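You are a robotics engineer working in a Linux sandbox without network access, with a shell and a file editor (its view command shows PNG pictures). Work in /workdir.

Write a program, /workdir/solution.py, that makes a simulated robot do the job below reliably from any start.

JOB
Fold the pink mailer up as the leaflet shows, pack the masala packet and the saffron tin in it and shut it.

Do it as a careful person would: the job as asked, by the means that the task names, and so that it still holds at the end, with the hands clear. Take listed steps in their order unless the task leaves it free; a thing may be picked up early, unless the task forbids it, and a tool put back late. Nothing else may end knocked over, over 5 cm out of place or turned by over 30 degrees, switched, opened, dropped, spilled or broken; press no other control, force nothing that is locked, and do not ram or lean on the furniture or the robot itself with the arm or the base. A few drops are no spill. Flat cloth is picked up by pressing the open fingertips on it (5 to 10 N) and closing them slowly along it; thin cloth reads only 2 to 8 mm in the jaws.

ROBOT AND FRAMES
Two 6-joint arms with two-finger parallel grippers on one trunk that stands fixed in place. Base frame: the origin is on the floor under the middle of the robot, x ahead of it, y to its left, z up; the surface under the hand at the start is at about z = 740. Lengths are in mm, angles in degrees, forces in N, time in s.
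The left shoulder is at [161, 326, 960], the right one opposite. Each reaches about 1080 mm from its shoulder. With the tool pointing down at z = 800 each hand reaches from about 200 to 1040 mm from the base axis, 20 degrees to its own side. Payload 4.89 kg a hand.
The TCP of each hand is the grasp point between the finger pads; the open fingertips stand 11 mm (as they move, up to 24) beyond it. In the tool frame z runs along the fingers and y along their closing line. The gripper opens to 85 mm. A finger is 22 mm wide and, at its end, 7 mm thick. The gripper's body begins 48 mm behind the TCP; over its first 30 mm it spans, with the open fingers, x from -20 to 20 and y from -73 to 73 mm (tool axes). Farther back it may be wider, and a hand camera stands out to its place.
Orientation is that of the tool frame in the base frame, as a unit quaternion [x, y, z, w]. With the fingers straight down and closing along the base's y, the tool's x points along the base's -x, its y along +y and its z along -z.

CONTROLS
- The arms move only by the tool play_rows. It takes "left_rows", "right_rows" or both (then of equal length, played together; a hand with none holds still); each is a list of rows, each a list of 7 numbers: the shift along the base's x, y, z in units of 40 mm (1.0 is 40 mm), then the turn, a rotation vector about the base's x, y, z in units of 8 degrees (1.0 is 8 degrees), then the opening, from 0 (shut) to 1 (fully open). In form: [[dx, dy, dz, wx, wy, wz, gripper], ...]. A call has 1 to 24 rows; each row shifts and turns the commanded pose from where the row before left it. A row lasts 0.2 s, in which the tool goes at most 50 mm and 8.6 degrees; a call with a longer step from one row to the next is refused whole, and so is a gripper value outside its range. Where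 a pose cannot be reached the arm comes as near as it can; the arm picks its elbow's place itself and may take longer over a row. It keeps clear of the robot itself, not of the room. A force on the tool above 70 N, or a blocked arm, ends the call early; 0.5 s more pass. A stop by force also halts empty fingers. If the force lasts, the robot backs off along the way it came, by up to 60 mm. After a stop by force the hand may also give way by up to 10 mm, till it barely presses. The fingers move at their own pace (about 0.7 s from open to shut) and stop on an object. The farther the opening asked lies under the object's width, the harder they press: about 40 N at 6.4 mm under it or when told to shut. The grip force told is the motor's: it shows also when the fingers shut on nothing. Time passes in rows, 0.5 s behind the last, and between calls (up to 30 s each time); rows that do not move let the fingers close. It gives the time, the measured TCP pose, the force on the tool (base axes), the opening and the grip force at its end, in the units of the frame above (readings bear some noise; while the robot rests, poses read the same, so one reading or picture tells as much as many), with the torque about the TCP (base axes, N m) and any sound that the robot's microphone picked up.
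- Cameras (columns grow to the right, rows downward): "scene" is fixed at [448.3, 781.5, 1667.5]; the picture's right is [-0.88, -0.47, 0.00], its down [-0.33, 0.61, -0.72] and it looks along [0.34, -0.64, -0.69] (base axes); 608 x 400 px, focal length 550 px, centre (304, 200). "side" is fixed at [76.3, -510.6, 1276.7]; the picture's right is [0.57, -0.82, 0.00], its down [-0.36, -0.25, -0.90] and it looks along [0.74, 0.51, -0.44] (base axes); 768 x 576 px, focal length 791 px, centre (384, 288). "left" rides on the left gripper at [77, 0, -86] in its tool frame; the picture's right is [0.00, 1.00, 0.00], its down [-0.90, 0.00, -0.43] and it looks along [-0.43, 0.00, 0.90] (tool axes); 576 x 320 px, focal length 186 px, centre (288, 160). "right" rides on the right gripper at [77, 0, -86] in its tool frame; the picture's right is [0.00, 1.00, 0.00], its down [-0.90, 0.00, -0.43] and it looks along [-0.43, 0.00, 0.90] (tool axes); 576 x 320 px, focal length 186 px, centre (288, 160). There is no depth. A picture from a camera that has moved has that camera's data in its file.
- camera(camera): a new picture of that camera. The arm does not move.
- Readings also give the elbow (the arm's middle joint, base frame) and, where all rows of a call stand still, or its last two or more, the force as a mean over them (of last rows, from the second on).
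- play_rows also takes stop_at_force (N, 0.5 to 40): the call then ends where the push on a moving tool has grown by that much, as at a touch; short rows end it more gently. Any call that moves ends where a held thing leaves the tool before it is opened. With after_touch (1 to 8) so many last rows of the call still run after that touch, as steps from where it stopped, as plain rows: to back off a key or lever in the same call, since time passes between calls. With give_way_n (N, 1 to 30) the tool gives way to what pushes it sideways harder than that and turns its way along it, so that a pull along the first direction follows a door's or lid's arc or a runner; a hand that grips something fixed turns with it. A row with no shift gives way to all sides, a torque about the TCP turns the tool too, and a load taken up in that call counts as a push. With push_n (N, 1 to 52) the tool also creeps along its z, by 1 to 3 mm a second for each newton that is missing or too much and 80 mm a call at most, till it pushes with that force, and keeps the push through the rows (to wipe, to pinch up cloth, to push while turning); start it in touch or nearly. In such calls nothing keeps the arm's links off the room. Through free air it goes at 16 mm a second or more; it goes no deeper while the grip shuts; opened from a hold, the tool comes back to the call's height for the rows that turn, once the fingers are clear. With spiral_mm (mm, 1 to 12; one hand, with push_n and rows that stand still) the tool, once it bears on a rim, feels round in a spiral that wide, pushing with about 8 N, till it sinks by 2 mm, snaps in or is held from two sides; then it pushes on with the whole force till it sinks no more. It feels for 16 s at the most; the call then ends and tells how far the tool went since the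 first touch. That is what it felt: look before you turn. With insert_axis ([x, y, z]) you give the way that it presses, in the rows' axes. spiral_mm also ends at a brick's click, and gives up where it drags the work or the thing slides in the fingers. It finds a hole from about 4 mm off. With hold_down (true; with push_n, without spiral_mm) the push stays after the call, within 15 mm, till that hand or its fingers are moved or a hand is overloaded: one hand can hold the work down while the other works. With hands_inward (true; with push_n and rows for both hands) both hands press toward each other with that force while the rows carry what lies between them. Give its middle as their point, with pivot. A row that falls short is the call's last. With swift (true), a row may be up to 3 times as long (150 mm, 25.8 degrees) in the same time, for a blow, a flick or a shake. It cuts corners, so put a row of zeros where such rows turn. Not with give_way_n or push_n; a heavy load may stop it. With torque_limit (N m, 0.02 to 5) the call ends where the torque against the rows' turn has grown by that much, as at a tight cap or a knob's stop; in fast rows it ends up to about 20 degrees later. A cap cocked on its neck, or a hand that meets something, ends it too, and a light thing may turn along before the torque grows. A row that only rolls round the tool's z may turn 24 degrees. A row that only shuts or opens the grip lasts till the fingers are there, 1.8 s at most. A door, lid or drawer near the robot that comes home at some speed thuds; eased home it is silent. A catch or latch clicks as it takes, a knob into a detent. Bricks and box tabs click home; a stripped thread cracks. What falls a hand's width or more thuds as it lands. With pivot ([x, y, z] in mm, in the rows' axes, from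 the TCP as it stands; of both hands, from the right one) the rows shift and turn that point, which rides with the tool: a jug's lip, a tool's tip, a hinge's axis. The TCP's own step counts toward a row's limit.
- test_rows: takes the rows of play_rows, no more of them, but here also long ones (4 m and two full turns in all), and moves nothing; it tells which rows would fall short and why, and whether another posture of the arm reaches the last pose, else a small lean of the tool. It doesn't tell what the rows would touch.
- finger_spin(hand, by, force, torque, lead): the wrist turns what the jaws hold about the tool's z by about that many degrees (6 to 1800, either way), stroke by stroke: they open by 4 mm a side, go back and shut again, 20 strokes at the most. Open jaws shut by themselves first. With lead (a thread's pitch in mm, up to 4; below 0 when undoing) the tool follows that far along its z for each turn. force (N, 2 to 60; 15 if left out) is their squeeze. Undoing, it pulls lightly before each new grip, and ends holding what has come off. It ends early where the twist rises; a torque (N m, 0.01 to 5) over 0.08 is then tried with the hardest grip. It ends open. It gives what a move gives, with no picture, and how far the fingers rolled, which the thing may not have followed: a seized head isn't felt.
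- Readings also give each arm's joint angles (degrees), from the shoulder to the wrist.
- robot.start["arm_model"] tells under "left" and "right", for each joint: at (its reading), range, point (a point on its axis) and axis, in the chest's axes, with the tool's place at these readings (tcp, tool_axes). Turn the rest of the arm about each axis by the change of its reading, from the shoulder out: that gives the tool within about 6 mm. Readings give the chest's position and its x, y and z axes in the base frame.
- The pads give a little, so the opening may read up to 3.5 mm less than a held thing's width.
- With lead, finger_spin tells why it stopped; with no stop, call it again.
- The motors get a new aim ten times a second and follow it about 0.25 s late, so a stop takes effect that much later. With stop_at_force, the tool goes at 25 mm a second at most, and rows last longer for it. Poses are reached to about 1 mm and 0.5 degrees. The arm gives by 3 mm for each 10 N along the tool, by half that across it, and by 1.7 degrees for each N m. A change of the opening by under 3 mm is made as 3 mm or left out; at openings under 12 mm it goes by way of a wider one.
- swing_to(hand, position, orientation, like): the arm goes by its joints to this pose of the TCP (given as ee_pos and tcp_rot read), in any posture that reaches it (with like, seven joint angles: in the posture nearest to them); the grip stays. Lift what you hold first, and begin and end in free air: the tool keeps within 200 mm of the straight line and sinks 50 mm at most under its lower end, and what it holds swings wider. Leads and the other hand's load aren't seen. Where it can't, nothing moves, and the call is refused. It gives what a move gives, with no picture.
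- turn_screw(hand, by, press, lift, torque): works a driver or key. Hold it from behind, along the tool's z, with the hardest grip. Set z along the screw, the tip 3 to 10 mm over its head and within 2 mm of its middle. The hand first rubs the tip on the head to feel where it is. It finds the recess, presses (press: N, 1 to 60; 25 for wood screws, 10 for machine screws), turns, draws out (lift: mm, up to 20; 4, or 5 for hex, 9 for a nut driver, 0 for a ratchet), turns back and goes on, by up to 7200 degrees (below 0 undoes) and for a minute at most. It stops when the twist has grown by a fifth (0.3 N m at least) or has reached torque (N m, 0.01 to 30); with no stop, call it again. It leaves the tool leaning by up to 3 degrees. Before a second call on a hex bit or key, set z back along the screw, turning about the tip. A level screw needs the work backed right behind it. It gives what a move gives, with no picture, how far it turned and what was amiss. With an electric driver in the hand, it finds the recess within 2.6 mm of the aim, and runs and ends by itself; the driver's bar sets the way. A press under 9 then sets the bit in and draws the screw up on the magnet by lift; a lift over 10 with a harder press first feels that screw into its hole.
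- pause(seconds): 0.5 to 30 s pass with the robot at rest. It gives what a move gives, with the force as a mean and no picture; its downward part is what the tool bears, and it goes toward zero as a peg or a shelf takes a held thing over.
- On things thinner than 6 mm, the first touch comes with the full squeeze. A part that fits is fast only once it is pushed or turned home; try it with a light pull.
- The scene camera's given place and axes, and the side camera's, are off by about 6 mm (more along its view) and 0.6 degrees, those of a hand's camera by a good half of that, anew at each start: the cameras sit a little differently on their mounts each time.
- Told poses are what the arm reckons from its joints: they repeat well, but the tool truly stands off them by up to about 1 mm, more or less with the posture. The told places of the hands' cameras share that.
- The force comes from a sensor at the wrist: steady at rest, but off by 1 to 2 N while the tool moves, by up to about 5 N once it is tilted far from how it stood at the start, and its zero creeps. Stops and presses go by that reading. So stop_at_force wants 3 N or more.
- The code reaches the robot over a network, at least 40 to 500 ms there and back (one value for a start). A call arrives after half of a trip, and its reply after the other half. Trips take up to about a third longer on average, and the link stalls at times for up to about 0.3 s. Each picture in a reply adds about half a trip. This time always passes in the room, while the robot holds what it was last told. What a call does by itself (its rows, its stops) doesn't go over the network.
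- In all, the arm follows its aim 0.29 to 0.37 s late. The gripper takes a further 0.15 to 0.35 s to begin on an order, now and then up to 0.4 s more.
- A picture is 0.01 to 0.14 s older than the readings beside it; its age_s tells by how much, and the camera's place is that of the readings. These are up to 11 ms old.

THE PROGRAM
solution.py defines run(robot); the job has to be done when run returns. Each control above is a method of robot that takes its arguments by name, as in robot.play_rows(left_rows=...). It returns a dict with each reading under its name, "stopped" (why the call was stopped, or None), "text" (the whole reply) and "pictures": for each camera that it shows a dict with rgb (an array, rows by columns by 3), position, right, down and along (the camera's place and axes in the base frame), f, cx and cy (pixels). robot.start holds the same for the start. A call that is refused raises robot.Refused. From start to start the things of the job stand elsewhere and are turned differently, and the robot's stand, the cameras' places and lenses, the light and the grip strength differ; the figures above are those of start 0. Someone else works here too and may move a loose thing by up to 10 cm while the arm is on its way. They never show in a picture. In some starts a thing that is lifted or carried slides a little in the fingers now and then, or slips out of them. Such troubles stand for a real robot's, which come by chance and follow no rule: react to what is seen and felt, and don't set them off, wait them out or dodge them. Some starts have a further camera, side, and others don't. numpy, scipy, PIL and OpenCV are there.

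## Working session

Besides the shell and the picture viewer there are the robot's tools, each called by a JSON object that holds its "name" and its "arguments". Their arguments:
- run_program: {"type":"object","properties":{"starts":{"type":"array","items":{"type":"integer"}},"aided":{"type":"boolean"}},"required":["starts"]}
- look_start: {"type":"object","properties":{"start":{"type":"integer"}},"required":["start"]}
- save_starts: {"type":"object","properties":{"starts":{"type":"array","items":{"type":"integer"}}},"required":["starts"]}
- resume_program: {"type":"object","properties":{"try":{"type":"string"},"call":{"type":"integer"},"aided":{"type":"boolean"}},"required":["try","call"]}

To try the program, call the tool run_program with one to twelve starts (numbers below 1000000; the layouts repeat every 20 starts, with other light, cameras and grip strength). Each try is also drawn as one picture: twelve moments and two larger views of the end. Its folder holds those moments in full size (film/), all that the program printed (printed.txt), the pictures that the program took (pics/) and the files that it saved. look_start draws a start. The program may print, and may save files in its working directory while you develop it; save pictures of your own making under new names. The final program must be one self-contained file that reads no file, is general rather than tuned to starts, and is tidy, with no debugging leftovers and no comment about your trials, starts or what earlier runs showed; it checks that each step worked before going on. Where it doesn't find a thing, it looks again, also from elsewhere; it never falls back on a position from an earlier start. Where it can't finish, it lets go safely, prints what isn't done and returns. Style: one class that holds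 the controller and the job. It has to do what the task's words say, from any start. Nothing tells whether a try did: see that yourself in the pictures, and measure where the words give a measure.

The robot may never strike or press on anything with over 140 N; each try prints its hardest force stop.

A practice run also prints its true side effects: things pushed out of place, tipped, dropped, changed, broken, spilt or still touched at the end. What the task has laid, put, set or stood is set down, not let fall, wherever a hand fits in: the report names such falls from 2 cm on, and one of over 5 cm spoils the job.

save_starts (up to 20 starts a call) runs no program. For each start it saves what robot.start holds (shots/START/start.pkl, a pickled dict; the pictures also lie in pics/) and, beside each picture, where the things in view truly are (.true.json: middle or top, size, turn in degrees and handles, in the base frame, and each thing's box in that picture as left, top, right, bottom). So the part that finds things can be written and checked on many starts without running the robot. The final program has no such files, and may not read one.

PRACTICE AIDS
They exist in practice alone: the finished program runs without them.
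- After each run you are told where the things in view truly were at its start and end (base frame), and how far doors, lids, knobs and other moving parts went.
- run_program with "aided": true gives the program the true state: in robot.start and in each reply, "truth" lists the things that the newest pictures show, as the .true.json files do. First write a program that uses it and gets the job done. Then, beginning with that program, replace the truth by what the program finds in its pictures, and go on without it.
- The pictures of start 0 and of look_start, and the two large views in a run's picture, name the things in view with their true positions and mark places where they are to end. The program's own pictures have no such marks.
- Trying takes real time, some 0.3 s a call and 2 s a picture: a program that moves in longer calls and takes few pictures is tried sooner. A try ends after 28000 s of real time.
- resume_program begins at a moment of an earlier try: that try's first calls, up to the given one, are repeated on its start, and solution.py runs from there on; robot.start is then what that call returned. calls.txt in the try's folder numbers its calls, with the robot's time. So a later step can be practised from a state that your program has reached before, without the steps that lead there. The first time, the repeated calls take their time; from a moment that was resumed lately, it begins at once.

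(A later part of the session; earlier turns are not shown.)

View /workdir/v/m.png

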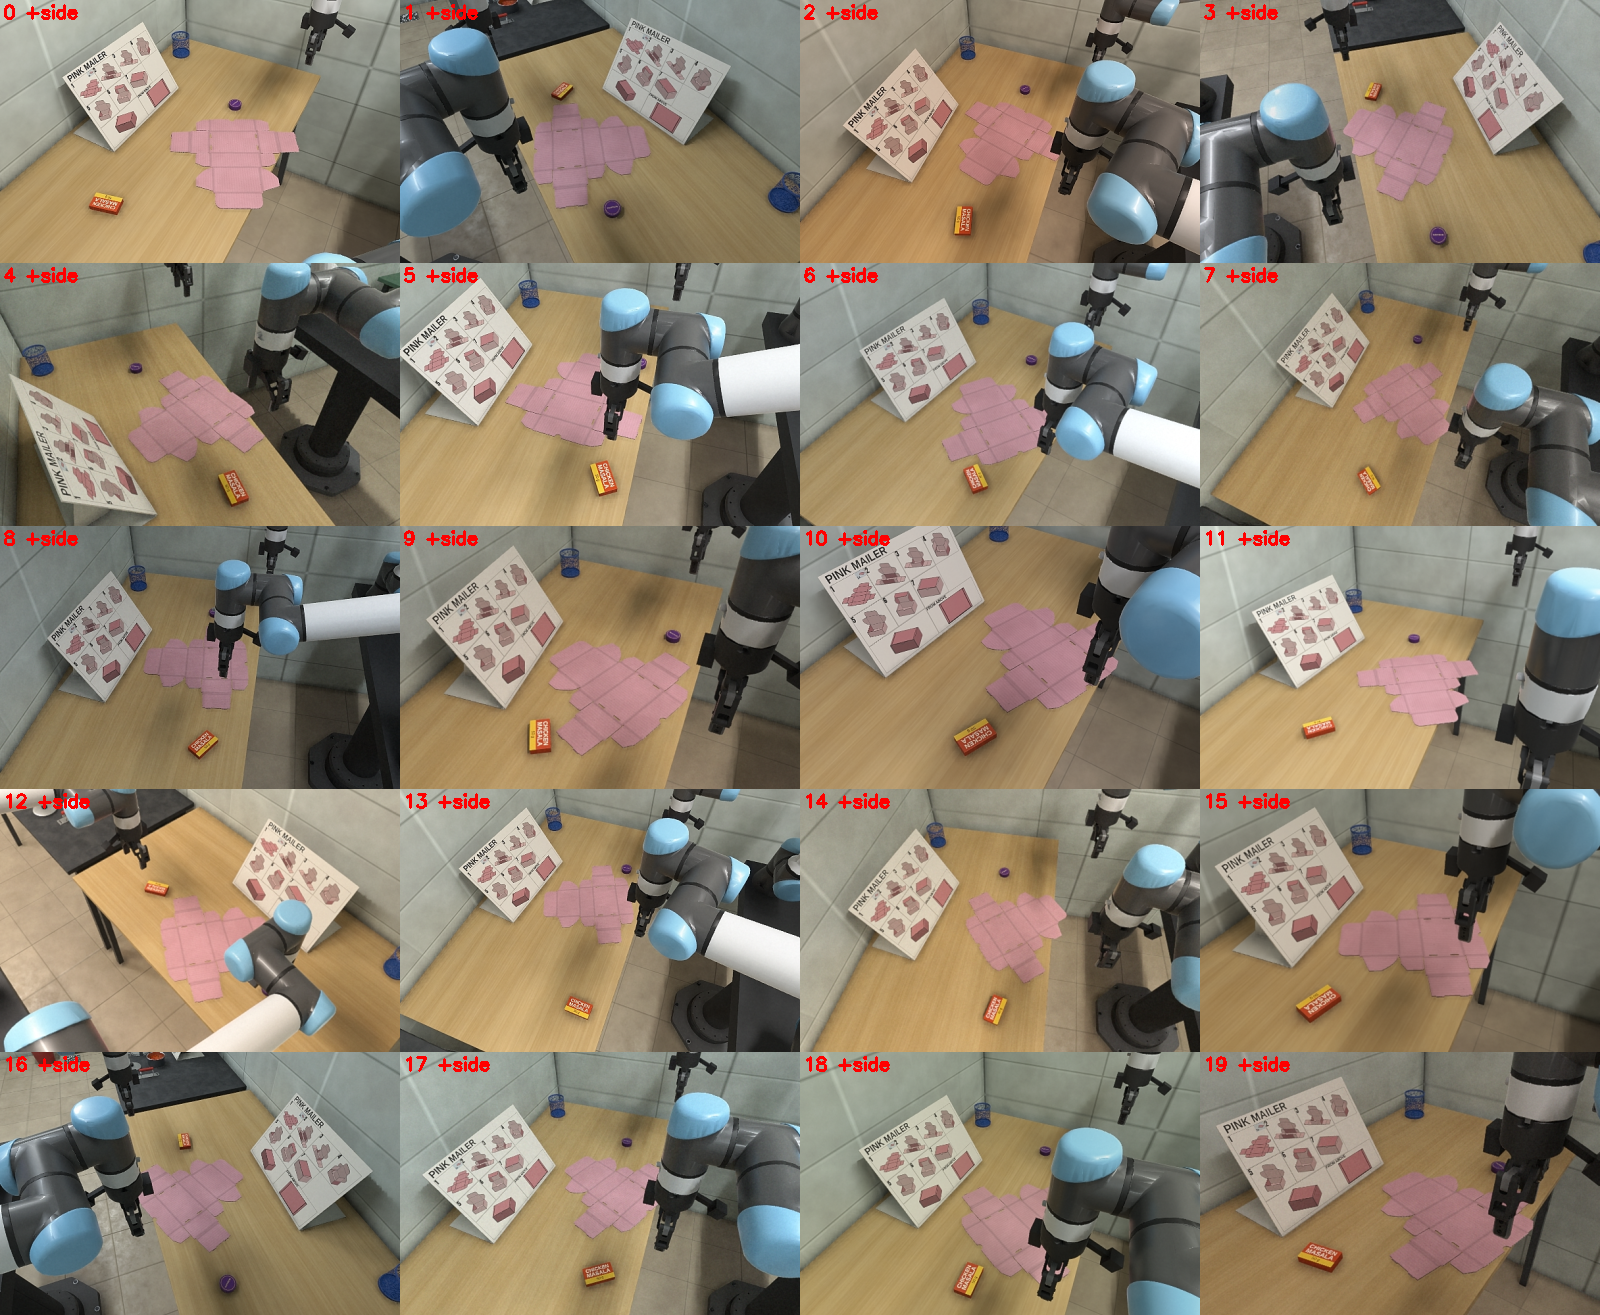

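```bash
cd /workdir && ls && cat job.py
```

```text
__pycache__
ck
dbg.py
dev.py
ik1.py
job.py
kin.py
lsim.py
pics
runs
seq.py
sheet.py
shots
solution.py
start0
t1.py
t2.py
t3.py
util.py
v
import re

import numpy as np
from numpy.linalg import norm
from scipy.spatial.transform import Rotation as Rot

HANDS = ("left", "right")
HAND = {-1: "left", 1: "right"}
TABLE = 740.0
CARD = 3.0
FRONT = (0, -1, 0)
MIDDLE = np.array([0.0, 70.0, 0.0])
DRAG_SPOTS = np.array([(s * u, v, 0.0) for s in (-1, 1) for u, v in (
    (55, -25), (55, 25), (50, -86), (50, 86), (120, -25), (120, 25), (191, -22), (191, 22),
    (45, 145), (45, 195), (40, 252), (102, 178), (108, 84), (108, -84))])


def sin(a): return np.sin(np.radians(a))
def cos(a): return np.cos(np.radians(a))
def unit(v): return np.asarray(v, float) / np.linalg.norm(v)
def about_z(a): return Rot.from_euler("z", a, degrees=True)
def wrap(a): return (a + 180) % 360 - 180
def reach(opening):
    return np.sqrt(57.5 ** 2 - (opening / 2 - 5.7) ** 2) - 33.0


class Job:
    def __init__(self, robot):
        self.robot = robot
        self.reply = robot.start
        self.aim = {}
        for hand in HANDS:
            self.sync(hand, min(85.0, self.reply[hand + "_gripper_width"]))
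        self.origin, self.yaw = np.array([0.0, 0.0, TABLE]), -90.0

    def note(self, *a): pass

    # ---- motion
    def sync(self, hand, opening=None):
        self.aim[hand] = (np.array(self.reply[hand + "_ee_pos"], float), Rot.from_quat(self.reply[hand + "_tcp_rot"]),
                          self.aim[hand][2] if opening is None else opening)

    def subdivide(self, goals, step, turn):
        """Both hands' poses row by row on the way through these goals."""
        path, last = [], self.aim
        for goal in goals:
            goal = {**last, **goal}
            legs = {h: (goal[h][0] - last[h][0], (goal[h][1] * last[h][1].inv()).as_rotvec()) for h in HANDS}
            n = int(np.ceil(max(max(norm(d) / step, np.degrees(norm(w)) / turn, 0.01) for d, w in legs.values())))
            path += [{h: (last[h][0] + d * k / n, Rot.from_rotvec(w * k / n) * last[h][1], goal[h][2]) for h, (d, w) in legs.items()}
                     for k in range(1, n + 1)]
            last = goal
        return path

    def move(self, ways, step=45.0, turn=8.0, rest=0, carrying=False, **options):
        """Move the hands together through their poses. False if a touch or a lost load ended the move."""
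        ways = {h: w if isinstance(w, list) else [w] for h, w in ways.items()}
        goals = [{h: w[min(i, len(w) - 1)] for h, w in ways.items()} for i in range(max(map(len, ways.values())))]
        path = self.subdivide(goals + goals[-1:] * rest, step, turn)
        hands = tuple(ways)
        while path:
            part = path[:24]
            rows = {h + "_rows": [[*((b[h][0] - a[h][0]) / 40).tolist(), *(np.degrees((b[h][1] * a[h][1].inv()).as_rotvec()) / 8).tolist(),
                                   float(b[h][2] / 85)] for a, b in zip([self.aim] + part, part)] for h in hands}
            self.reply = self.robot.play_rows(**rows, **options)
            self.note("move")
            why = self.reply["stopped"]
            if not why:
                self.aim, path = dict(part[-1]), path[24:]
                continue
            row = re.search(r"row (\d+)", why)
            path = path[min(int(row.group(1)) if row else len(part), len(part)) - 1:]
            for hand in HANDS:
                self.sync(hand, path[0][hand][2])
            if carrying or "left the tool" not in why:
                return False
            path, hands = self.subdivide(path, 45.0, 8.0), HANDS
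        return True

    def grip(self, hand, opening, rest=1):
        self.move({hand: (*self.aim[hand][:2], opening)}, rest=rest)

    def shifted(self, hand, by, opening=None):
        p, R, w = self.aim[hand]
        return p + about_z(self.yaw).apply(by), R, w if opening is None else opening

    def world(self, p):
        return self.origin + about_z(self.yaw).apply(p)

    def pose(self, p, along=(0, 0, -1), camera=FRONT, opening=0.0, toward=None, finger=None):
        """Tool pose with the fingertips at the mailer point p."""
        z = unit(along)
        x = unit(camera - z * np.dot(camera, z))
        axes = np.column_stack([x, np.cross(z, x), z])
        tip = np.array([0.0, 0.0, reach(opening)])
        half = 7.5
        if finger is not None:
            tip[1], half = np.sign(axes[:, 1] @ finger) * (opening / 2 + 3.75), 3.75
        if toward is not None:
            d = axes.T @ unit(toward)
            tip[:2] += np.clip(d[:2] * 8, -1, 1) * (11, half)
        R = about_z(self.yaw) * Rot.from_matrix(axes)
        return self.world(p) - R.apply(tip), R, opening

    def over(self, pose, height):
        return pose[0] + (0, 0, height), pose[1], pose[2]

    def pressing(self, pose, force):
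        z = pose[1].apply((0, 0, 1))
        return pose[0] + force * (np.array([0, 0, -0.42]) - 0.15 * z * z[2]), pose[1], pose[2]

    def pin(self, u, v, lean=0.0, pitch=0.0):
        along = (-np.sign(u) * sin(lean), cos(lean) * sin(pitch), -cos(lean) * cos(pitch))
        return self.pose((u, v, CARD), along, toward=(0, 0, -1))

    def hold(self, hand, spot, force=20.0, height=25):
        self.move({hand: self.over(spot, height)})
        self.move({hand: [self.over(spot, 3), self.pressing(spot, force)]}, step=10, rest=1)

    def release(self, hand, height):
        self.move({hand: [self.shifted(hand, (0, 0, 14)), self.shifted(hand, (0, 0, height))]})

    # ---- placing the blank
    def feel_edge(self, hand, y, guess):
        R = Rot.from_euler("y", 180 - 25, degrees=True)
        corner = R.apply((-11, 0, reach(0)))
        at = lambda x, z: (np.array([x, y, z]) - corner, R, 0.0)
        self.move({hand: [at(guess - 30, TABLE + 90), at(guess - 30, TABLE - 12)]}, rest=1)
        touched = not self.move({hand: at(guess + 170, TABLE - 12)}, step=10, stop_at_force=4)
        x = self.aim[hand][0][0] + corner[0]
        self.move({hand: [at(x - 25, TABLE - 12), at(x - 25, TABLE + 120)]})
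        return x if touched else None

    def stroke(self, middle, yaw):
        """Plan a two-handed slide of the flat blank that brings its middle and its yaw to these values."""
        start = self.world(MIDDLE)
        turn = wrap(yaw - self.yaw)
        share = np.linspace(0, 1, max(2, int(abs(turn) / 5) + 2))
        tracks = np.array([start + k * (middle - start) + about_z(self.yaw + k * turn).apply(DRAG_SPOTS - MIDDLE) for k in share])
        usable = (tracks[..., 0].min(0) > self.edge + 28) & (tracks[..., 0].max(0) < self.edge + 330)
        gap = (tracks[:, :, None, 1] - tracks[:, None, :, 1]).min(0)
        score = np.where(usable[:, None] & usable[None], gap, 0)
        a, b = np.unravel_index(score.argmax(), score.shape)
        if score[a, b] < 170:
            return None
        return {hand: [(tracks[i, j] + (0, 0, CARD + reach(0)), about_z((k - 0.5) * turn) * Rot.from_quat((0, 1, 0, 0)), 0.0)
                       for i, k in enumerate(share)] for hand, j in (("left", a), ("right", b))}

    def slide(self, ways, force=12.0, step=20):
        self.move({h: self.over(w[0], 40) for h, w in ways.items()})
        self.move({h: [self.over(w[0], 3), self.pressing(w[0], force)] for h, w in ways.items()}, step=20, rest=1)
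        self.move({h: [self.pressing(p, force) for p in w[1:]] for h, w in ways.items()}, step=step, rest=1)
        self.move({h: [self.over(w[-1], 8), self.over(w[-1], 60)] for h, w in ways.items()})

    def place_blank(self):
        for _ in range(8):
            self.find_blank()
            goal = np.array([self.edge + 20, 0, TABLE])
            turn = wrap(-90 - self.yaw)
            if abs(turn) < 2 and abs(self.origin[0] - goal[0]) < 4 and abs(self.origin[1]) < 25:
                return
            ways = self.stroke(goal + about_z(-90).apply(MIDDLE), -90) if abs(turn) < 50 else None
            for most in (90, 70, 50, 30, 0):
                ways = ways or self.stroke(np.array([self.edge + 140, 0, TABLE]), self.yaw + np.clip(turn, -most, most))
            self.slide(ways)

    # ---- folding
    def front_push(self, hinge_v, radius, angle, pitch):
        out, normal = np.array([0, -cos(angle), sin(angle)]), np.array([0, sin(angle), cos(angle)])
        p = np.array([32, hinge_v, CARD / 2]) + radius * out - CARD / 2 * normal
        return self.pose(p, (0, sin(pitch), -cos(pitch)), toward=normal)

    def raise_back(self):
        under = self.front_push(54, 158, -10, 55)
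        wait = (under[0] + about_z(self.yaw).apply((0, -35, 0)), *under[1:])
        spot = self.pin(-30, 84, 10)
        self.move({"left": self.over(spot, 60), "right": self.over(wait, 90)})
        self.hold("left", spot)
        self.move({"right": [wait, under]})
        self.move({"right": [self.front_push(54, 158, a, 55) for a in range(0, 51, 5)]}, step=15)
        self.move({"right": [self.front_push(54, 158, a, 55) for a in (40, 30, 20, 10, 0)] + [wait, self.over(wait, 140)]})
        self.note("look", "back pre-lifted")

    def rod(self, angle, radius=202, u=48):
        out, normal = np.array([0, cos(angle), sin(angle)]), np.array([0, -sin(angle), cos(angle)])
        p = np.array([u, 54, CARD / 2]) + radius * out - 10 * normal
        return self.pose(p, (-cos(30), 0, -sin(30)), camera=(0, 0, 1))

    def fold_back(self):
        ready = self.rod(8, u=150)
        spot = self.pin(-25, -1, 0, 66)
        self.release("left", 100)
        self.move({"left": self.over(self.pin(-25, 0, 0, 30), 100), "right": self.over(ready, 130)})
        self.hold("left", spot, height=45)
        self.move({"right": [ready, self.rod(8)]})
        self.note("look", "rod under")
        self.move({"right": [self.rod(a) for a in range(15, 141, 5)]}, step=30)
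        self.note("look", "back over")
        self.move({"right": [self.rod(a) for a in range(130, 59, -10)] + [self.rod(60, u=190)]})
        self.note("look", "back rest")

    def fold_front(self):
        under = self.front_push(-54, 50, -30, 55)
        wait = (under[0] + about_z(self.yaw).apply((0, -35, 0)), *under[1:])
        spot = self.pin(-42, 12, 22, 10)
        self.release("left", 40)
        self.hold("left", spot, 24)
        self.move({"right": [self.pose((200, -120, 180)), self.over(wait, 110), wait, under]})
        way = [self.front_push(-54, 48, a, np.interp(a, (60, 130), (55, 35))) for a in range(-20, 141, 10)]
        self.move({"right": way}, step=12)
        self.note("look", "front over")
        self.move({"right": way[-2:7:-2] + [self.over(wait, 60), self.over(wait, 140)]})
        self.note("look", "front rest")

    def ear_push(self, side, end, angle, wall=68, radius=39):
        up, inward = np.array([0, end * cos(wall), sin(wall)]), np.array([0, -end * sin(wall), cos(wall)])
        across = np.array([side, 0, 0])
        out, normal = across * cos(angle) + inward * sin(angle), inward * cos(angle) - across * sin(angle)
        p = np.array([side * 85, end * 54, CARD / 2]) + np.interp(angle, (0, 90), (26, 14)) * up + radius * out - CARD / 2 * normal
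        return self.pose(p, (-side * cos(35), 0, -sin(35)), toward=normal)

    def ear_ready(self, side, v, z):
        return self.pose((side * 165, v, z), (-side * cos(35), 0, -sin(35)))

    def fold_ears(self, side):
        hand = HAND[side]
        far = lambda v, z: self.ear_ready(side, v, z)
        self.move({hand: [far(-95, 140), far(-95, 22)]})
        for end in (-1, 1):
            self.move({hand: [self.ear_push(side, end, a) for a in (-25, *range(0, 161, 10))]}, step=12)
            self.note("look", "ear over")
            self.move({hand: [self.ear_push(side, end, a) for a in range(140, 39, -20)] + [far(0, 30), far(95, 22) if end < 0 else far(0, 110)]})
        self.note("look", "ears rest")

    def swap_holder(self, side):
        """The hand of this side takes over holding the base down."""
        spot = self.pin(side * 28, 4, 8, 8)
        self.release(HAND[-side], 110)
        self.move({HAND[-side]: self.ear_ready(-side, -95, 140), HAND[side]: self.over(spot, 110)})
        self.hold(HAND[side], spot, 22)

    def ear_jaws(self, side, z, opening):
        return self.pose((side * 85, 9, z), (0, sin(25), -cos(25)), opening=opening)

    def gather_ears(self, side):
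        hand = HAND[side]
        tips = lambda z, opening: self.pose((side * 90, 0, z), camera=(side, 0, 0), opening=opening)
        self.move({hand: [tips(150, 85), tips(75, 85)]})
        self.move({hand: tips(56, 85)}, step=10, rest=1)
        self.note("look", "on ears")
        other = HAND[-side]
        self.move({other: [self.shifted(other, (0, 0, 14)), self.shifted(other, (0, -15, 85)), self.ear_jaws(-side, 105, 32)]})
        for opening, z in ((65, 52), (45, 46), (24, 41)):
            self.move({hand: tips(z, opening)}, rest=2)
            self.note("look", "gather")
        self.move({hand: tips(44, 34)}, rest=2)

    def pinch_ears(self, side):
        hand = HAND[side]
        self.move({hand: self.ear_jaws(side, 22, 32)}, step=25)
        self.move({hand: self.ear_jaws(side, 22, 0)}, rest=3)
        self.note("look", "ears pinched")
        self.release(HAND[-side], 110)
        self.move({hand: [self.shifted(hand, (0, 50, 0)), self.shifted(hand, (0, 50, -5))]}, step=15)
        self.origin = self.world((0, 50, 0))
        self.note("look", "let go")

    def wall_push(self, side, u, v, z, inward, pitch, opening=50.0):
        along = np.array([-side * sin(inward), cos(inward) * sin(pitch), -cos(inward) * cos(pitch)])
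        return self.pose((side * u, v, z), along, camera=(0, -cos(pitch), -sin(pitch)), opening=opening, finger=(-side, 0, 0))

    def raise_flap(self, side):
        hand = HAND[side]
        at = lambda a, v=-37: self.wall_push(side, 88 + 112 * cos(a) + 7 * sin(a), v, 112 * sin(a) - 12 * cos(a), 0, 56, 0.0)
        self.move({hand: [self.wall_push(side, 200, -75, 100, 0, 56, 0.0), at(-8, -75), at(-8)]})
        self.move({hand: [at(a) for a in range(0, 101, 10)]}, step=20)
        self.note("look", "flap up")
        self.move({hand: [at(80), at(60), at(40), at(40, -80), self.over(at(40, -80), 110)]})
        self.note("look", "flap rest")

    def roll_wall(self, side):
        hand = HAND[side]
        way = [self.wall_push(side, 88 + 112 * cos(a) + 7 * sin(a), -12, 112 * sin(a) - 6 * cos(a), 32, 45) for a in range(30, 91, 10)]
        self.move({hand: [self.wall_push(side, 225, -25, z, 32, 45) for z in (150, 52)] + way[:1]})
        self.move({hand: way}, step=20)
        self.note("look", "side up")
        way = [self.wall_push(side, 88 - 46 * sin(b) + 6 * cos(b), np.interp(b, (0, 90), (-12, 0)), 72 + 40 * cos(b),
                              np.interp(b, (20, 90), (32, 8)), np.interp(b, (0, 90), (45, 20))) for b in range(15, 91, 15)]
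        self.move({hand: way}, step=10)
        self.note("look", "inner 90")
        self.move({hand: [self.wall_push(side, u, v, z, lean, pitch) for u, v, z, lean, pitch in (
            (41, 4, 59, 5, 22), (43, 9, 47, 2, 26), (47, 14, 37, 0, 30))]}, step=10)
        self.note("look", "inner 130")
        self.move({hand: self.wall_jaws(side, 30, 34, u=78)}, rest=2)
        self.move({hand: self.wall_jaws(side, 30, 16)}, rest=2)
        self.move({hand: self.wall_jaws(side, 28, 0)}, rest=3)
        self.note("look", "pinched")
        self.grip(hand, 14, 2)
        self.move({hand: [self.wall_jaws(side, 16, 14), self.wall_jaws(side, 1, 14)]}, step=6, rest=1)
        self.note("look", "seated")
        self.move({hand: self.wall_jaws(side, 28, 14, v=8)})

    def wall_jaws(self, side, z, opening, u=84.8, v=20):
        return self.pose((side * u, v, z), (0, sin(33), -cos(33)), opening=opening)

    def hold_wall(self, side):
        self.grip(HAND[side], 0, 3)
        self.move({HAND[side]: self.shifted(HAND[side], (0, 0, -4))})

    def item_jaws(self, p, turn, opening, lean=0.0):
        """Jaws round a thing whose middle is at the mailer point p and which is turned by this much."""
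        R = about_z(turn)
        return self.pose(np.add(p, (0, 0, 6)), R.apply((sin(lean), sin(15), -cos(15))), camera=R.apply(FRONT), opening=opening)

    def pack(self, hand, name, u, v, lean):
        p, turn = self.find_item(name)
        self.move({hand: [self.over(self.item_jaws(p, turn, 80), 90), self.item_jaws(p, turn, 80)]})
        self.move({hand: self.item_jaws(p, turn, 45)}, rest=3)
        self.note("look", "gripped")
        place = self.item_jaws((u, v, CARD), 0, 45, lean)
        beside = self.item_jaws((np.sign(p[0]) * 220, 0, 85), 0, 45)
        self.move({hand: [self.over(self.aim[hand], 85), beside, self.over(place, 82), self.over(place, 12)]}, step=30)
        self.move({hand: self.over(place, -4)}, step=4, stop_at_force=3)
        self.grip(hand, 57, 2)
        self.note("look", "set down")
        self.move({hand: self.over(self.aim[hand], 26)})

    def nudge_tin(self):
        at = lambda u, z: self.pose((u, 26, z), (0, sin(15), -cos(15)))
        self.move({"right": at(10, 36)}, rest=3)
        self.move({"right": [at(-29, 36), at(-29, 14), at(8, 14), at(0, 14), at(0, 110)]}, step=15)
        self.note("look", "nudged")

    def lid_axes(self, lid):
        """The lid's hinge, its way from the hinge and its inner normal."""
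        slope = 88 + lid
        return np.array([0, 54 + 65 * cos(88), CARD / 2 + 65 * sin(88)]), np.array([0, cos(slope), sin(slope)]), np.array([0, -sin(slope), cos(slope)])

    def tuck_jaws(self, angle, u, opening):
        hinge, up, inward = self.lid_axes(0)
        out = up * cos(angle) + inward * sin(angle)
        return self.pose(hinge + 104.6 * up + 36 * out + (u, 0, 0), (-1, 0, 0), camera=out, opening=opening)

    def crease_tuck(self):
        self.move({"right": [self.pose((170, -20, 230), (-1, 0, -1), opening=40), self.tuck_jaws(0, 130, 40), self.tuck_jaws(0, 50, 40)]})
        self.grip("right", 0, 3)
        self.note("look", "tuck held")
        self.move({"right": [self.tuck_jaws(a, 50, 0) for a in range(8, 105, 8)]})
        self.note("look", "tuck over")
        self.move({"right": [self.tuck_jaws(a, 50, 0) for a in range(96, 55, -8)]})
        self.grip("right", 36, 2)
        self.move({"right": self.tuck_jaws(56, 150, 36)})
        self.note("look", "tuck rest")

    def wing_jaws(self, side, wing, lid, back=0.0, opening=0.0, tilt=35):
        hinge, up, inward = self.lid_axes(lid)
        out = np.array([side * cos(wing), 0, 0]) + inward * sin(wing)
        along = -(out * sin(tilt) + up * cos(tilt))
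        return self.pose(hinge + (side * 77, 0, 0) + 56 * up + 26 * out - back * along, along, camera=out, opening=opening)

    def fold_wings(self):
        both = lambda poses: {HAND[s]: [self.wing_jaws(s, *p) for p in poses] for s in (-1, 1)}
        self.move(both([(0, 0, 90, 40), (0, 0, 0, 40)]))
        self.move(both([(0, 0, 0, 0)]), rest=3)
        self.note("look", "wings held")
        self.move(both([(a, 0) for a in range(8, 97, 8)]))
        self.note("look", "wings in")
        self.move(both([(np.interp(a, (20, 36), (96, 92)), a) for a in range(4, 37, 4)]))
        self.note("look", "lid 36")

    def leave_wing(self, side):
        self.move({HAND[side]: self.wing_jaws(side, 92, 36, 0, 34)}, rest=2)
        self.move({HAND[side]: self.wing_jaws(side, 92, 36, 80, 34)})

    def astride(self, lid, tuck, at, lift=0.0, opening=56.0):
        """One fingertip on the tuck, this far from its crease, the other on the lid."""
        hinge, up, inward = self.lid_axes(lid)
        r, w = 104.6 + at * cos(tuck) + CARD / 2 * sin(tuck), at * sin(tuck) - CARD / 2 * cos(tuck)
        front = hinge + r * up + w * inward
        rear = hinge + (r - np.sqrt(opening ** 2 - (w + CARD / 2) ** 2)) * up - CARD / 2 * inward
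        along = np.cross((1, 0, 0), front - rear)
        return self.pose((front + rear) / 2 + (15, 0, lift), along, camera=(1, 0, 0), opening=opening)

    def shut(self):
        self.leave_wing(1)
        self.move({"right": [self.pose((150, -90, 230), camera=(1, -1, 0), opening=56), self.astride(36, 56, 44, 70), self.astride(36, 56, 44)]})
        self.note("look", "astride")
        self.leave_wing(-1)
        rim = self.pose((-93.5, -5, 66.6), (sin(20), 0, -cos(20)), camera=(-1, 0, 0))
        self.move({"left": [self.pose((-150, -80, 130), (1, 1, -2), camera=(-1, -1, 0)), (rim[0] + about_z(self.yaw).apply((-25, 0, 30)), *rim[1:])]})
        self.hold("left", rim, 14, 12)
        self.note("look", "L holds")
        self.move({"right": [self.astride(np.interp(a, (56, 114), (37, 48)), a, 44) for a in range(60, 115, 6)]}, step=8)
        self.note("look", "tuck in")
        self.move({"right": [self.astride(*p) for p in ((53, 117, 44), (58, 116, 41), (63, 112, 36))]}, step=8)
        self.note("look", "entered")
        self.move({"right": [self.astride(*p) for p in ((68, 106, 29), (73, 99, 21), (78, 90, 12), (85, 85, 0), (92, 60, -8))]}, step=8)
        self.note("look", "down")
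        self.move({"right": self.shifted("right", (0, 0, -8))}, rest=2)
        self.note("look", "pressed")
        self.release("right", 100)
        self.release("left", 100)
        self.note("look", "free")
```

```bash
cd /workdir && cat seq.py dbg.py solution.py util.py sheet.py
```

```text
def rest(d):
    d.roll_wall(-1); d.hold_wall(-1); d.move({'right':d.ear_jaws(1,26,24)},rest=2); d.release('right',130); d.roll_wall(1)
    d.grip('right',24); d.grip('left',24); d.release('right',130); d.release('left',130); d.move({'left':d.pose((-250,-60,160),opening=80)}); d.find_blank(); d.keep(d.pre+'box')
    d.pack('right','saffron tin',15,23,0); d.nudge_tin(); d.move({'right':d.pose((250,-60,160),opening=40)})
    d.pack('left','masala packet',-19,2,-3); d.release('left',90); d.find_blank(); d.keep(d.pre+'packed')
    d.move({'left':[d.wall_jaws(-1,110,30,v=-20),d.wall_jaws(-1,28,30,v=8)]}); d.hold_wall(-1)
    d.crease_tuck(); d.grip('left',24); d.release('left',130); d.keep(d.pre+'tuck')
    d.fold_wings(); d.keep(d.pre+'wings'); d.shut()
import numpy as np, job
from job import *
np.set_printoptions(precision=1,suppress=True,linewidth=220)
class Dbg(job.Job):
    cams=('side',); quiet=False; pads=False; cut=90; items=True
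    def __init__(s,robot):
        super().__init__(robot); s.th={}; s.eat(robot.start); s.n=0; s.extra=[]
    def eat(s,r):
        for t in r.get('truth') or []: s.th[t['name']]=t
    def truthframe(s):
        m=s.th['pink mailer']; s.origin=np.array([*m['centre'][:2],TABLE]); s.yaw=m['yaw']
    def find_blank(s):
        s.note('look','blank'); s.truthframe(); print('   blank',s.origin,s.yaw)
    def find_item(s,name):
        t=s.th[name]; p=about_z(-s.yaw).apply(np.array(t['centre'])-s.origin); p[2]=0
        return p,(wrap(2*(t['yaw']-s.yaw-90))/2 if 'packet' in name else 0)
    def keep(s,name):
        import pickle; pickle.dump((s.aim,s.origin,s.yaw),open(f'/workdir/ck/{name}.aim','wb')); print('KEEP',name,'call',s.n)
        if type(s.robot).__name__=='Sim': s.robot.save(f'/workdir/ck/{name}.sim')
    def back(s,name):
        import pickle; s.aim,s.origin,s.yaw=pickle.load(open(f'/workdir/ck/{name}.aim','rb'))
        if type(s.robot).__name__=='Sim': s.robot.load(f'/workdir/ck/{name}.sim'); s.reply=s.robot.start
    def state(s):
        r=s.reply; o=''; M=about_z(s.yaw).inv()
        for h in HANDS:
            R=Rot.from_quat(r[h+'_tcp_rot']); tp=M.apply(np.array(r[h+'_ee_pos'])+R.apply([0,0,reach(r[h+'_gripper_width'])])-s.origin); f=M.apply(r[h+'_force'])
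            o+=f" {h[0].upper()}({tp[0]:.0f},{tp[1]:.0f},{tp[2]:.1f}) F({f[0]:.1f},{f[1]:.1f},{f[2]:.1f}) w{r[h+'_gripper_width']:.1f}"
        return o
    def note(s,kind,tag='',cams=None):
        r=s.reply
        if kind=='move':
            s.n+=1; o=''
            if r['stopped']: o+=' STOP '+str(r['stopped'])[:s.cut]
            for l in r['text'].split('\n'):
                if l and not l.startswith(('t:','left_','right_','chest','left joints allow','right joints allow')) and l!=r['stopped']:
                    if l.startswith('touch: '): s.extra+=[x for x in l[7:].split() if x not in s.extra]
                    else: o+=' | '+l[:150]
            if o or not s.quiet: print(f"{s.n} t={r['t']}"+s.state()+o)
        if kind=='look':
            seen={}
            for cam in cams or s.cams:
                r=s.robot.camera(camera=cam); s.n+=1; s.eat(r)
                for t in r.get('truth') or []: seen[t['name']]=t
            if type(s.robot).__name__=='Sim': s.robot.film[-1]=(tag,)+s.robot.film[-1][1:]
            o=[]
            for t in seen.values():
                if 'now' in t:
                    if abs(t['now'])>1.5 and not(abs(t['now']-90)<1.5 and ('ear' in t['name'] or ' wall' in t['name'][17:])): o.append(''.join(w[0] for w in t['name'].split()[2:]).upper()+f"={t['now']:.0f}")
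                elif t['name'] in ('masala packet','saffron tin'):
                    d=about_z(-s.yaw).apply(np.array(t['centre'])-s.origin)
                    if abs(d[0])<90 and s.items: o.append(f"{t['name'][:3]}({d[0]:.0f},{d[1]:.0f},{d[2]:.0f};{wrap(t['yaw']-s.yaw):.0f})")
                elif t['name']=='pink mailer':
                    d=about_z(-s.yaw).apply(np.array(t['centre'])-s.origin); o.insert(0,f"d({d[0]:.1f},{d[1]:.1f},{d[2]:.1f}) {wrap(t['yaw']-s.yaw):.1f}deg tilt {t['tilt']}")
            print(f' #{s.n} [{tag}]',' '.join(o),s.state() if s.quiet else '',' '.join(x.replace('pad','') for x in s.extra if 'pad' not in x or s.pads)); s.extra=[]
import sys; sys.path.insert(0,'/workdir')
from dbg import *
def run(robot):
    d=Dbg(robot); d.back('wings'); d.edge=620; d.cams=('scene',); d.n=185; d.pre=''; d.cut=300
    d.quiet=True
    d.shut(); robot.pause(seconds=20); d.note('look','later',('scene','left','right','side'))
import pickle,json,glob,numpy as np,cv2
def load(s): return pickle.load(open(f'/workdir/shots/{s}/start.pkl','rb'))
def truth(s):
    th={}
    for f in glob.glob(f'/workdir/shots/{s}/pics/*.true.json'):
        for t in json.load(open(f))['things']: th[t['name']]=t
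    return th
def ray(p,u,v):
    d=np.array(p['along'])+np.array(p['right'])*(u-p['cx'])/p['f']+np.array(p['down'])*(v-p['cy'])/p['f']
    return d
def onz(p,u,v,z):
    d=ray(p,u,v); o=np.array(p['position']); return o+d*(z-o[2])/d[2]
def proj(p,X):
    X=np.asarray(X,float)-np.array(p['position'])
    z=X@np.array(p['along'])
    return np.stack([p['cx']+p['f']*(X@np.array(p['right']))/z,p['cy']+p['f']*(X@np.array(p['down']))/z],-1)
def loadpic(path):
    p=json.load(open(path.replace('.png','.json'))); p['rgb']=cv2.imread(path)[:,:,::-1].copy(); return p
def ortho(p,c,ax,ay,w,h,res):
    xs=(np.arange(w)-w/2)*res; ys=(np.arange(h)-h/2)*res
    X=np.asarray(c)+xs[None,:,None]*np.asarray(ax)+ys[:,None,None]*np.asarray(ay)
    uv=(proj(p,X)-0.5).astype(np.float32)
    return cv2.remap(p['rgb'],uv[...,0],uv[...,1],cv2.INTER_CUBIC)
import sys,glob,cv2,numpy as np,os,json
from util import *
# usage: sheet.py run cam [cols] [x y z radius] [first last]
run=sys.argv[1]
d=sorted(glob.glob('/workdir/runs/*'))[-1] if run=='last' else glob.glob(f'/workdir/runs/{run}*')[0]
cams=sys.argv[2].split(','); cols=int(sys.argv[3]) if len(sys.argv)>3 else 4
fs=sorted(f for c in cams for f in glob.glob(f'{d}/pics/*_{c}.png'))
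if len(sys.argv)>9: fs=[f for f in fs if int(sys.argv[8])<=int(os.path.basename(f).split('_')[0])<=int(sys.argv[9])]
W=min(640,1600//cols); H=W*3//4
ims=[]
for f in fs:
    p=loadpic(f); im=p['rgb'][:,:,::-1]
    if len(sys.argv)>7 and ('side' in f or 'scene' in f):
        X=np.array(list(map(float,sys.argv[4:7]))); c=proj(p,X); r=float(sys.argv[7])*p['f']/np.linalg.norm(X-p['position']); k=W/2/r
        im=cv2.warpAffine(im,np.array([[k,0,W/2-k*c[0]],[0,k,H/2-k*c[1]]]),(W,H),flags=cv2.INTER_CUBIC)
    else:
        k=min(W/im.shape[1],H/im.shape[0]); t=cv2.resize(im,None,fx=k,fy=k,interpolation=cv2.INTER_AREA); im=np.zeros((H,W,3),np.uint8); im[:t.shape[0],:t.shape[1]]=t[:H,:W]
    im=im.copy(); cv2.putText(im,os.path.basename(f)[:-4],(3,16),0,0.55,(0,0,255),2); ims.append(im)
while len(ims)%cols: ims.append(ims[0]*0)
cv2.imwrite('/workdir/v/s.png',np.vstack([np.hstack(ims[i:i+cols]) for i in range(0,len(ims),cols)]))
print(d,len(fs))
```

View /workdir/start0/pics/000_scene.png

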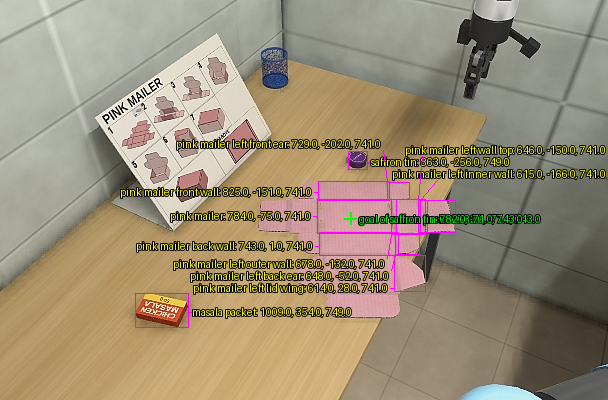

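```bash
cd /workdir && ls runs runs/020* runs/020*/pics && cat runs/020*/printed.txt | cut -c1-300 && nproc && free -g
```

```text
runs:
002_start0
003_start4
004_start4
005_start4
006_start4
007_start4
008_start4
009_start4
010_start4
011_start4
012_start4
013_start4
014_start4
015_start4
016_start4
017_start4
018_start4
019_start4
020_start4

runs/020_start4:
calls.txt
film
film.png
pics
printed.txt
solution.py

runs/020_start4/pics:
226_scene.json
226_scene.png
230_scene.json
230_scene.png
236_scene.json
236_scene.png
238_scene.json
238_scene.png
240_scene.json
240_scene.png
243_scene.json
243_scene.png
245_scene.json
245_scene.png
249_scene.json
249_scene.png
252_scene.json
252_scene.png
253_left.json
253_left.png
254_right.json
254_right.png
255_side.json
255_side.png
 #189 [astride] d(-0.3,5.1,1.0) 0.0deg tilt 0 mas(-23,2,12;86) saf(40,21,12;50) TF=56 LLW=92 LWT=86 L=33 LIW=93 RLW=87 BW=91  L(-76,3,98.5) F(0.5,-5.4,-1.5) w2.9 R(15,-19,147.7) F(0.3,1.3,5.3) w56.4 
 #195 [L holds] d(0.6,4.0,1.0) 0.0deg tilt 0 mas(-22,1,12;85) saf(41,19,12;50) TF=57 LLW=87 LWT=86 LIW=93 L=33 RLW=87 BW=91  L(-93,-4,64.5) F(-2.2,-3.2,11.5) w0.0 R(15,-20,146.3) F(-0.1,0.5,0.9) w55.9 
 #197 [tuck in] d(0.6,4.0,1.0) 0.0deg tilt 0 mas(-22,1,12;85) saf(41,19,12;50) TF=110 LLW=88 LWT=86 L=45 LIW=93 RLW=88 RIW=88  L(-93,-4,64.5) F(-2.2,-2.1,11.2) w0.0 R(15,-9,101.5) F(-0.7,-2.7,5.6) w56.7 
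 #199 [entered] d(0.6,4.0,1.0) 0.0deg tilt 0 mas(-22,1,12;85) saf(41,19,12;50) LLW=88 LWT=86 TF=108 L=57 LIW=93 RLW=88 RIW=88  L(-93,-4,64.5) F(-1.9,-1.9,11.1) w0.0 R(15,-15,88.3) F(-0.0,-1.0,7.2) w57.7 
200 t=344.9 L(-93,-4,64.7) F(-1.4,-0.3,2.0) w0.0 R(15,-21,81.2) F(0.5,-0.4,0.9) w55.9 STOP stopped in row 4 (right hand): the held thing left the tool; the commanded pose is now the measured one
 #202 [down] d(0.4,3.0,1.0) -1.0deg tilt 0 mas(-22,1,12;85) saf(41,18,12;49) LWT=86 L=80 LLW=89 TF=98 LIW=93 RLW=89 RIW=88  L(-93,-4,64.5) F(-2.2,0.0,11.5) w0.0 R(15,-17,78.6) F(2.6,-6.0,13.3) w60.1 
 #204 [pressed] d(0.6,4.0,1.0) -1.0deg tilt 0 mas(-22,1,12;85) saf(41,18,12;49) LWT=86 L=83 LLW=89 TF=95 LIW=93 RLW=89 RIW=88  L(-93,-4,64.7) F(-2.0,0.5,11.2) w0.0 R(15,-15,73.9) F(2.5,-5.8,18.3) w64.0 
205 t=350.1 L(-93,-4,65.1) F(-1.9,-1.1,2.4) w0.0 R(15,-18,151.9) F(0.3,-0.7,-0.2) w55.6 STOP stopped in row 3 (right hand): the held thing left the tool; the commanded pose is now the measured one
 #208 [free] d(1.5,3.8,1.0) -1.0deg tilt 0 mas(-22,1,12;85) saf(42,19,12;49) L=80 LWT=86 TF=97 LLW=89 RLW=89 LIW=93 RIW=88  L(-93,-5,157.8) F(-1.2,-0.3,0.2) w0.0 R(16,-18,162.6) F(0.5,-0.4,-0.1) w55.6 
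 #212 [later] d(1.5,3.8,1.0) -1.0deg tilt 0 mas(-22,1,12;85) saf(42,19,12;49) L=80 LWT=86 TF=97 LLW=89 RLW=89 LIW=93 RIW=88 BW=88  L(-93,-5,157.8) F(-1.2,-0.3,0.2) w0.0 R(16,-18,162.6) F(0.5,-0.4,-0.1) w55.6 
2
               total        used        free      shared  buff/cache   available
Mem:               3           0           3           0           0           3
Swap:              0           0           0
```

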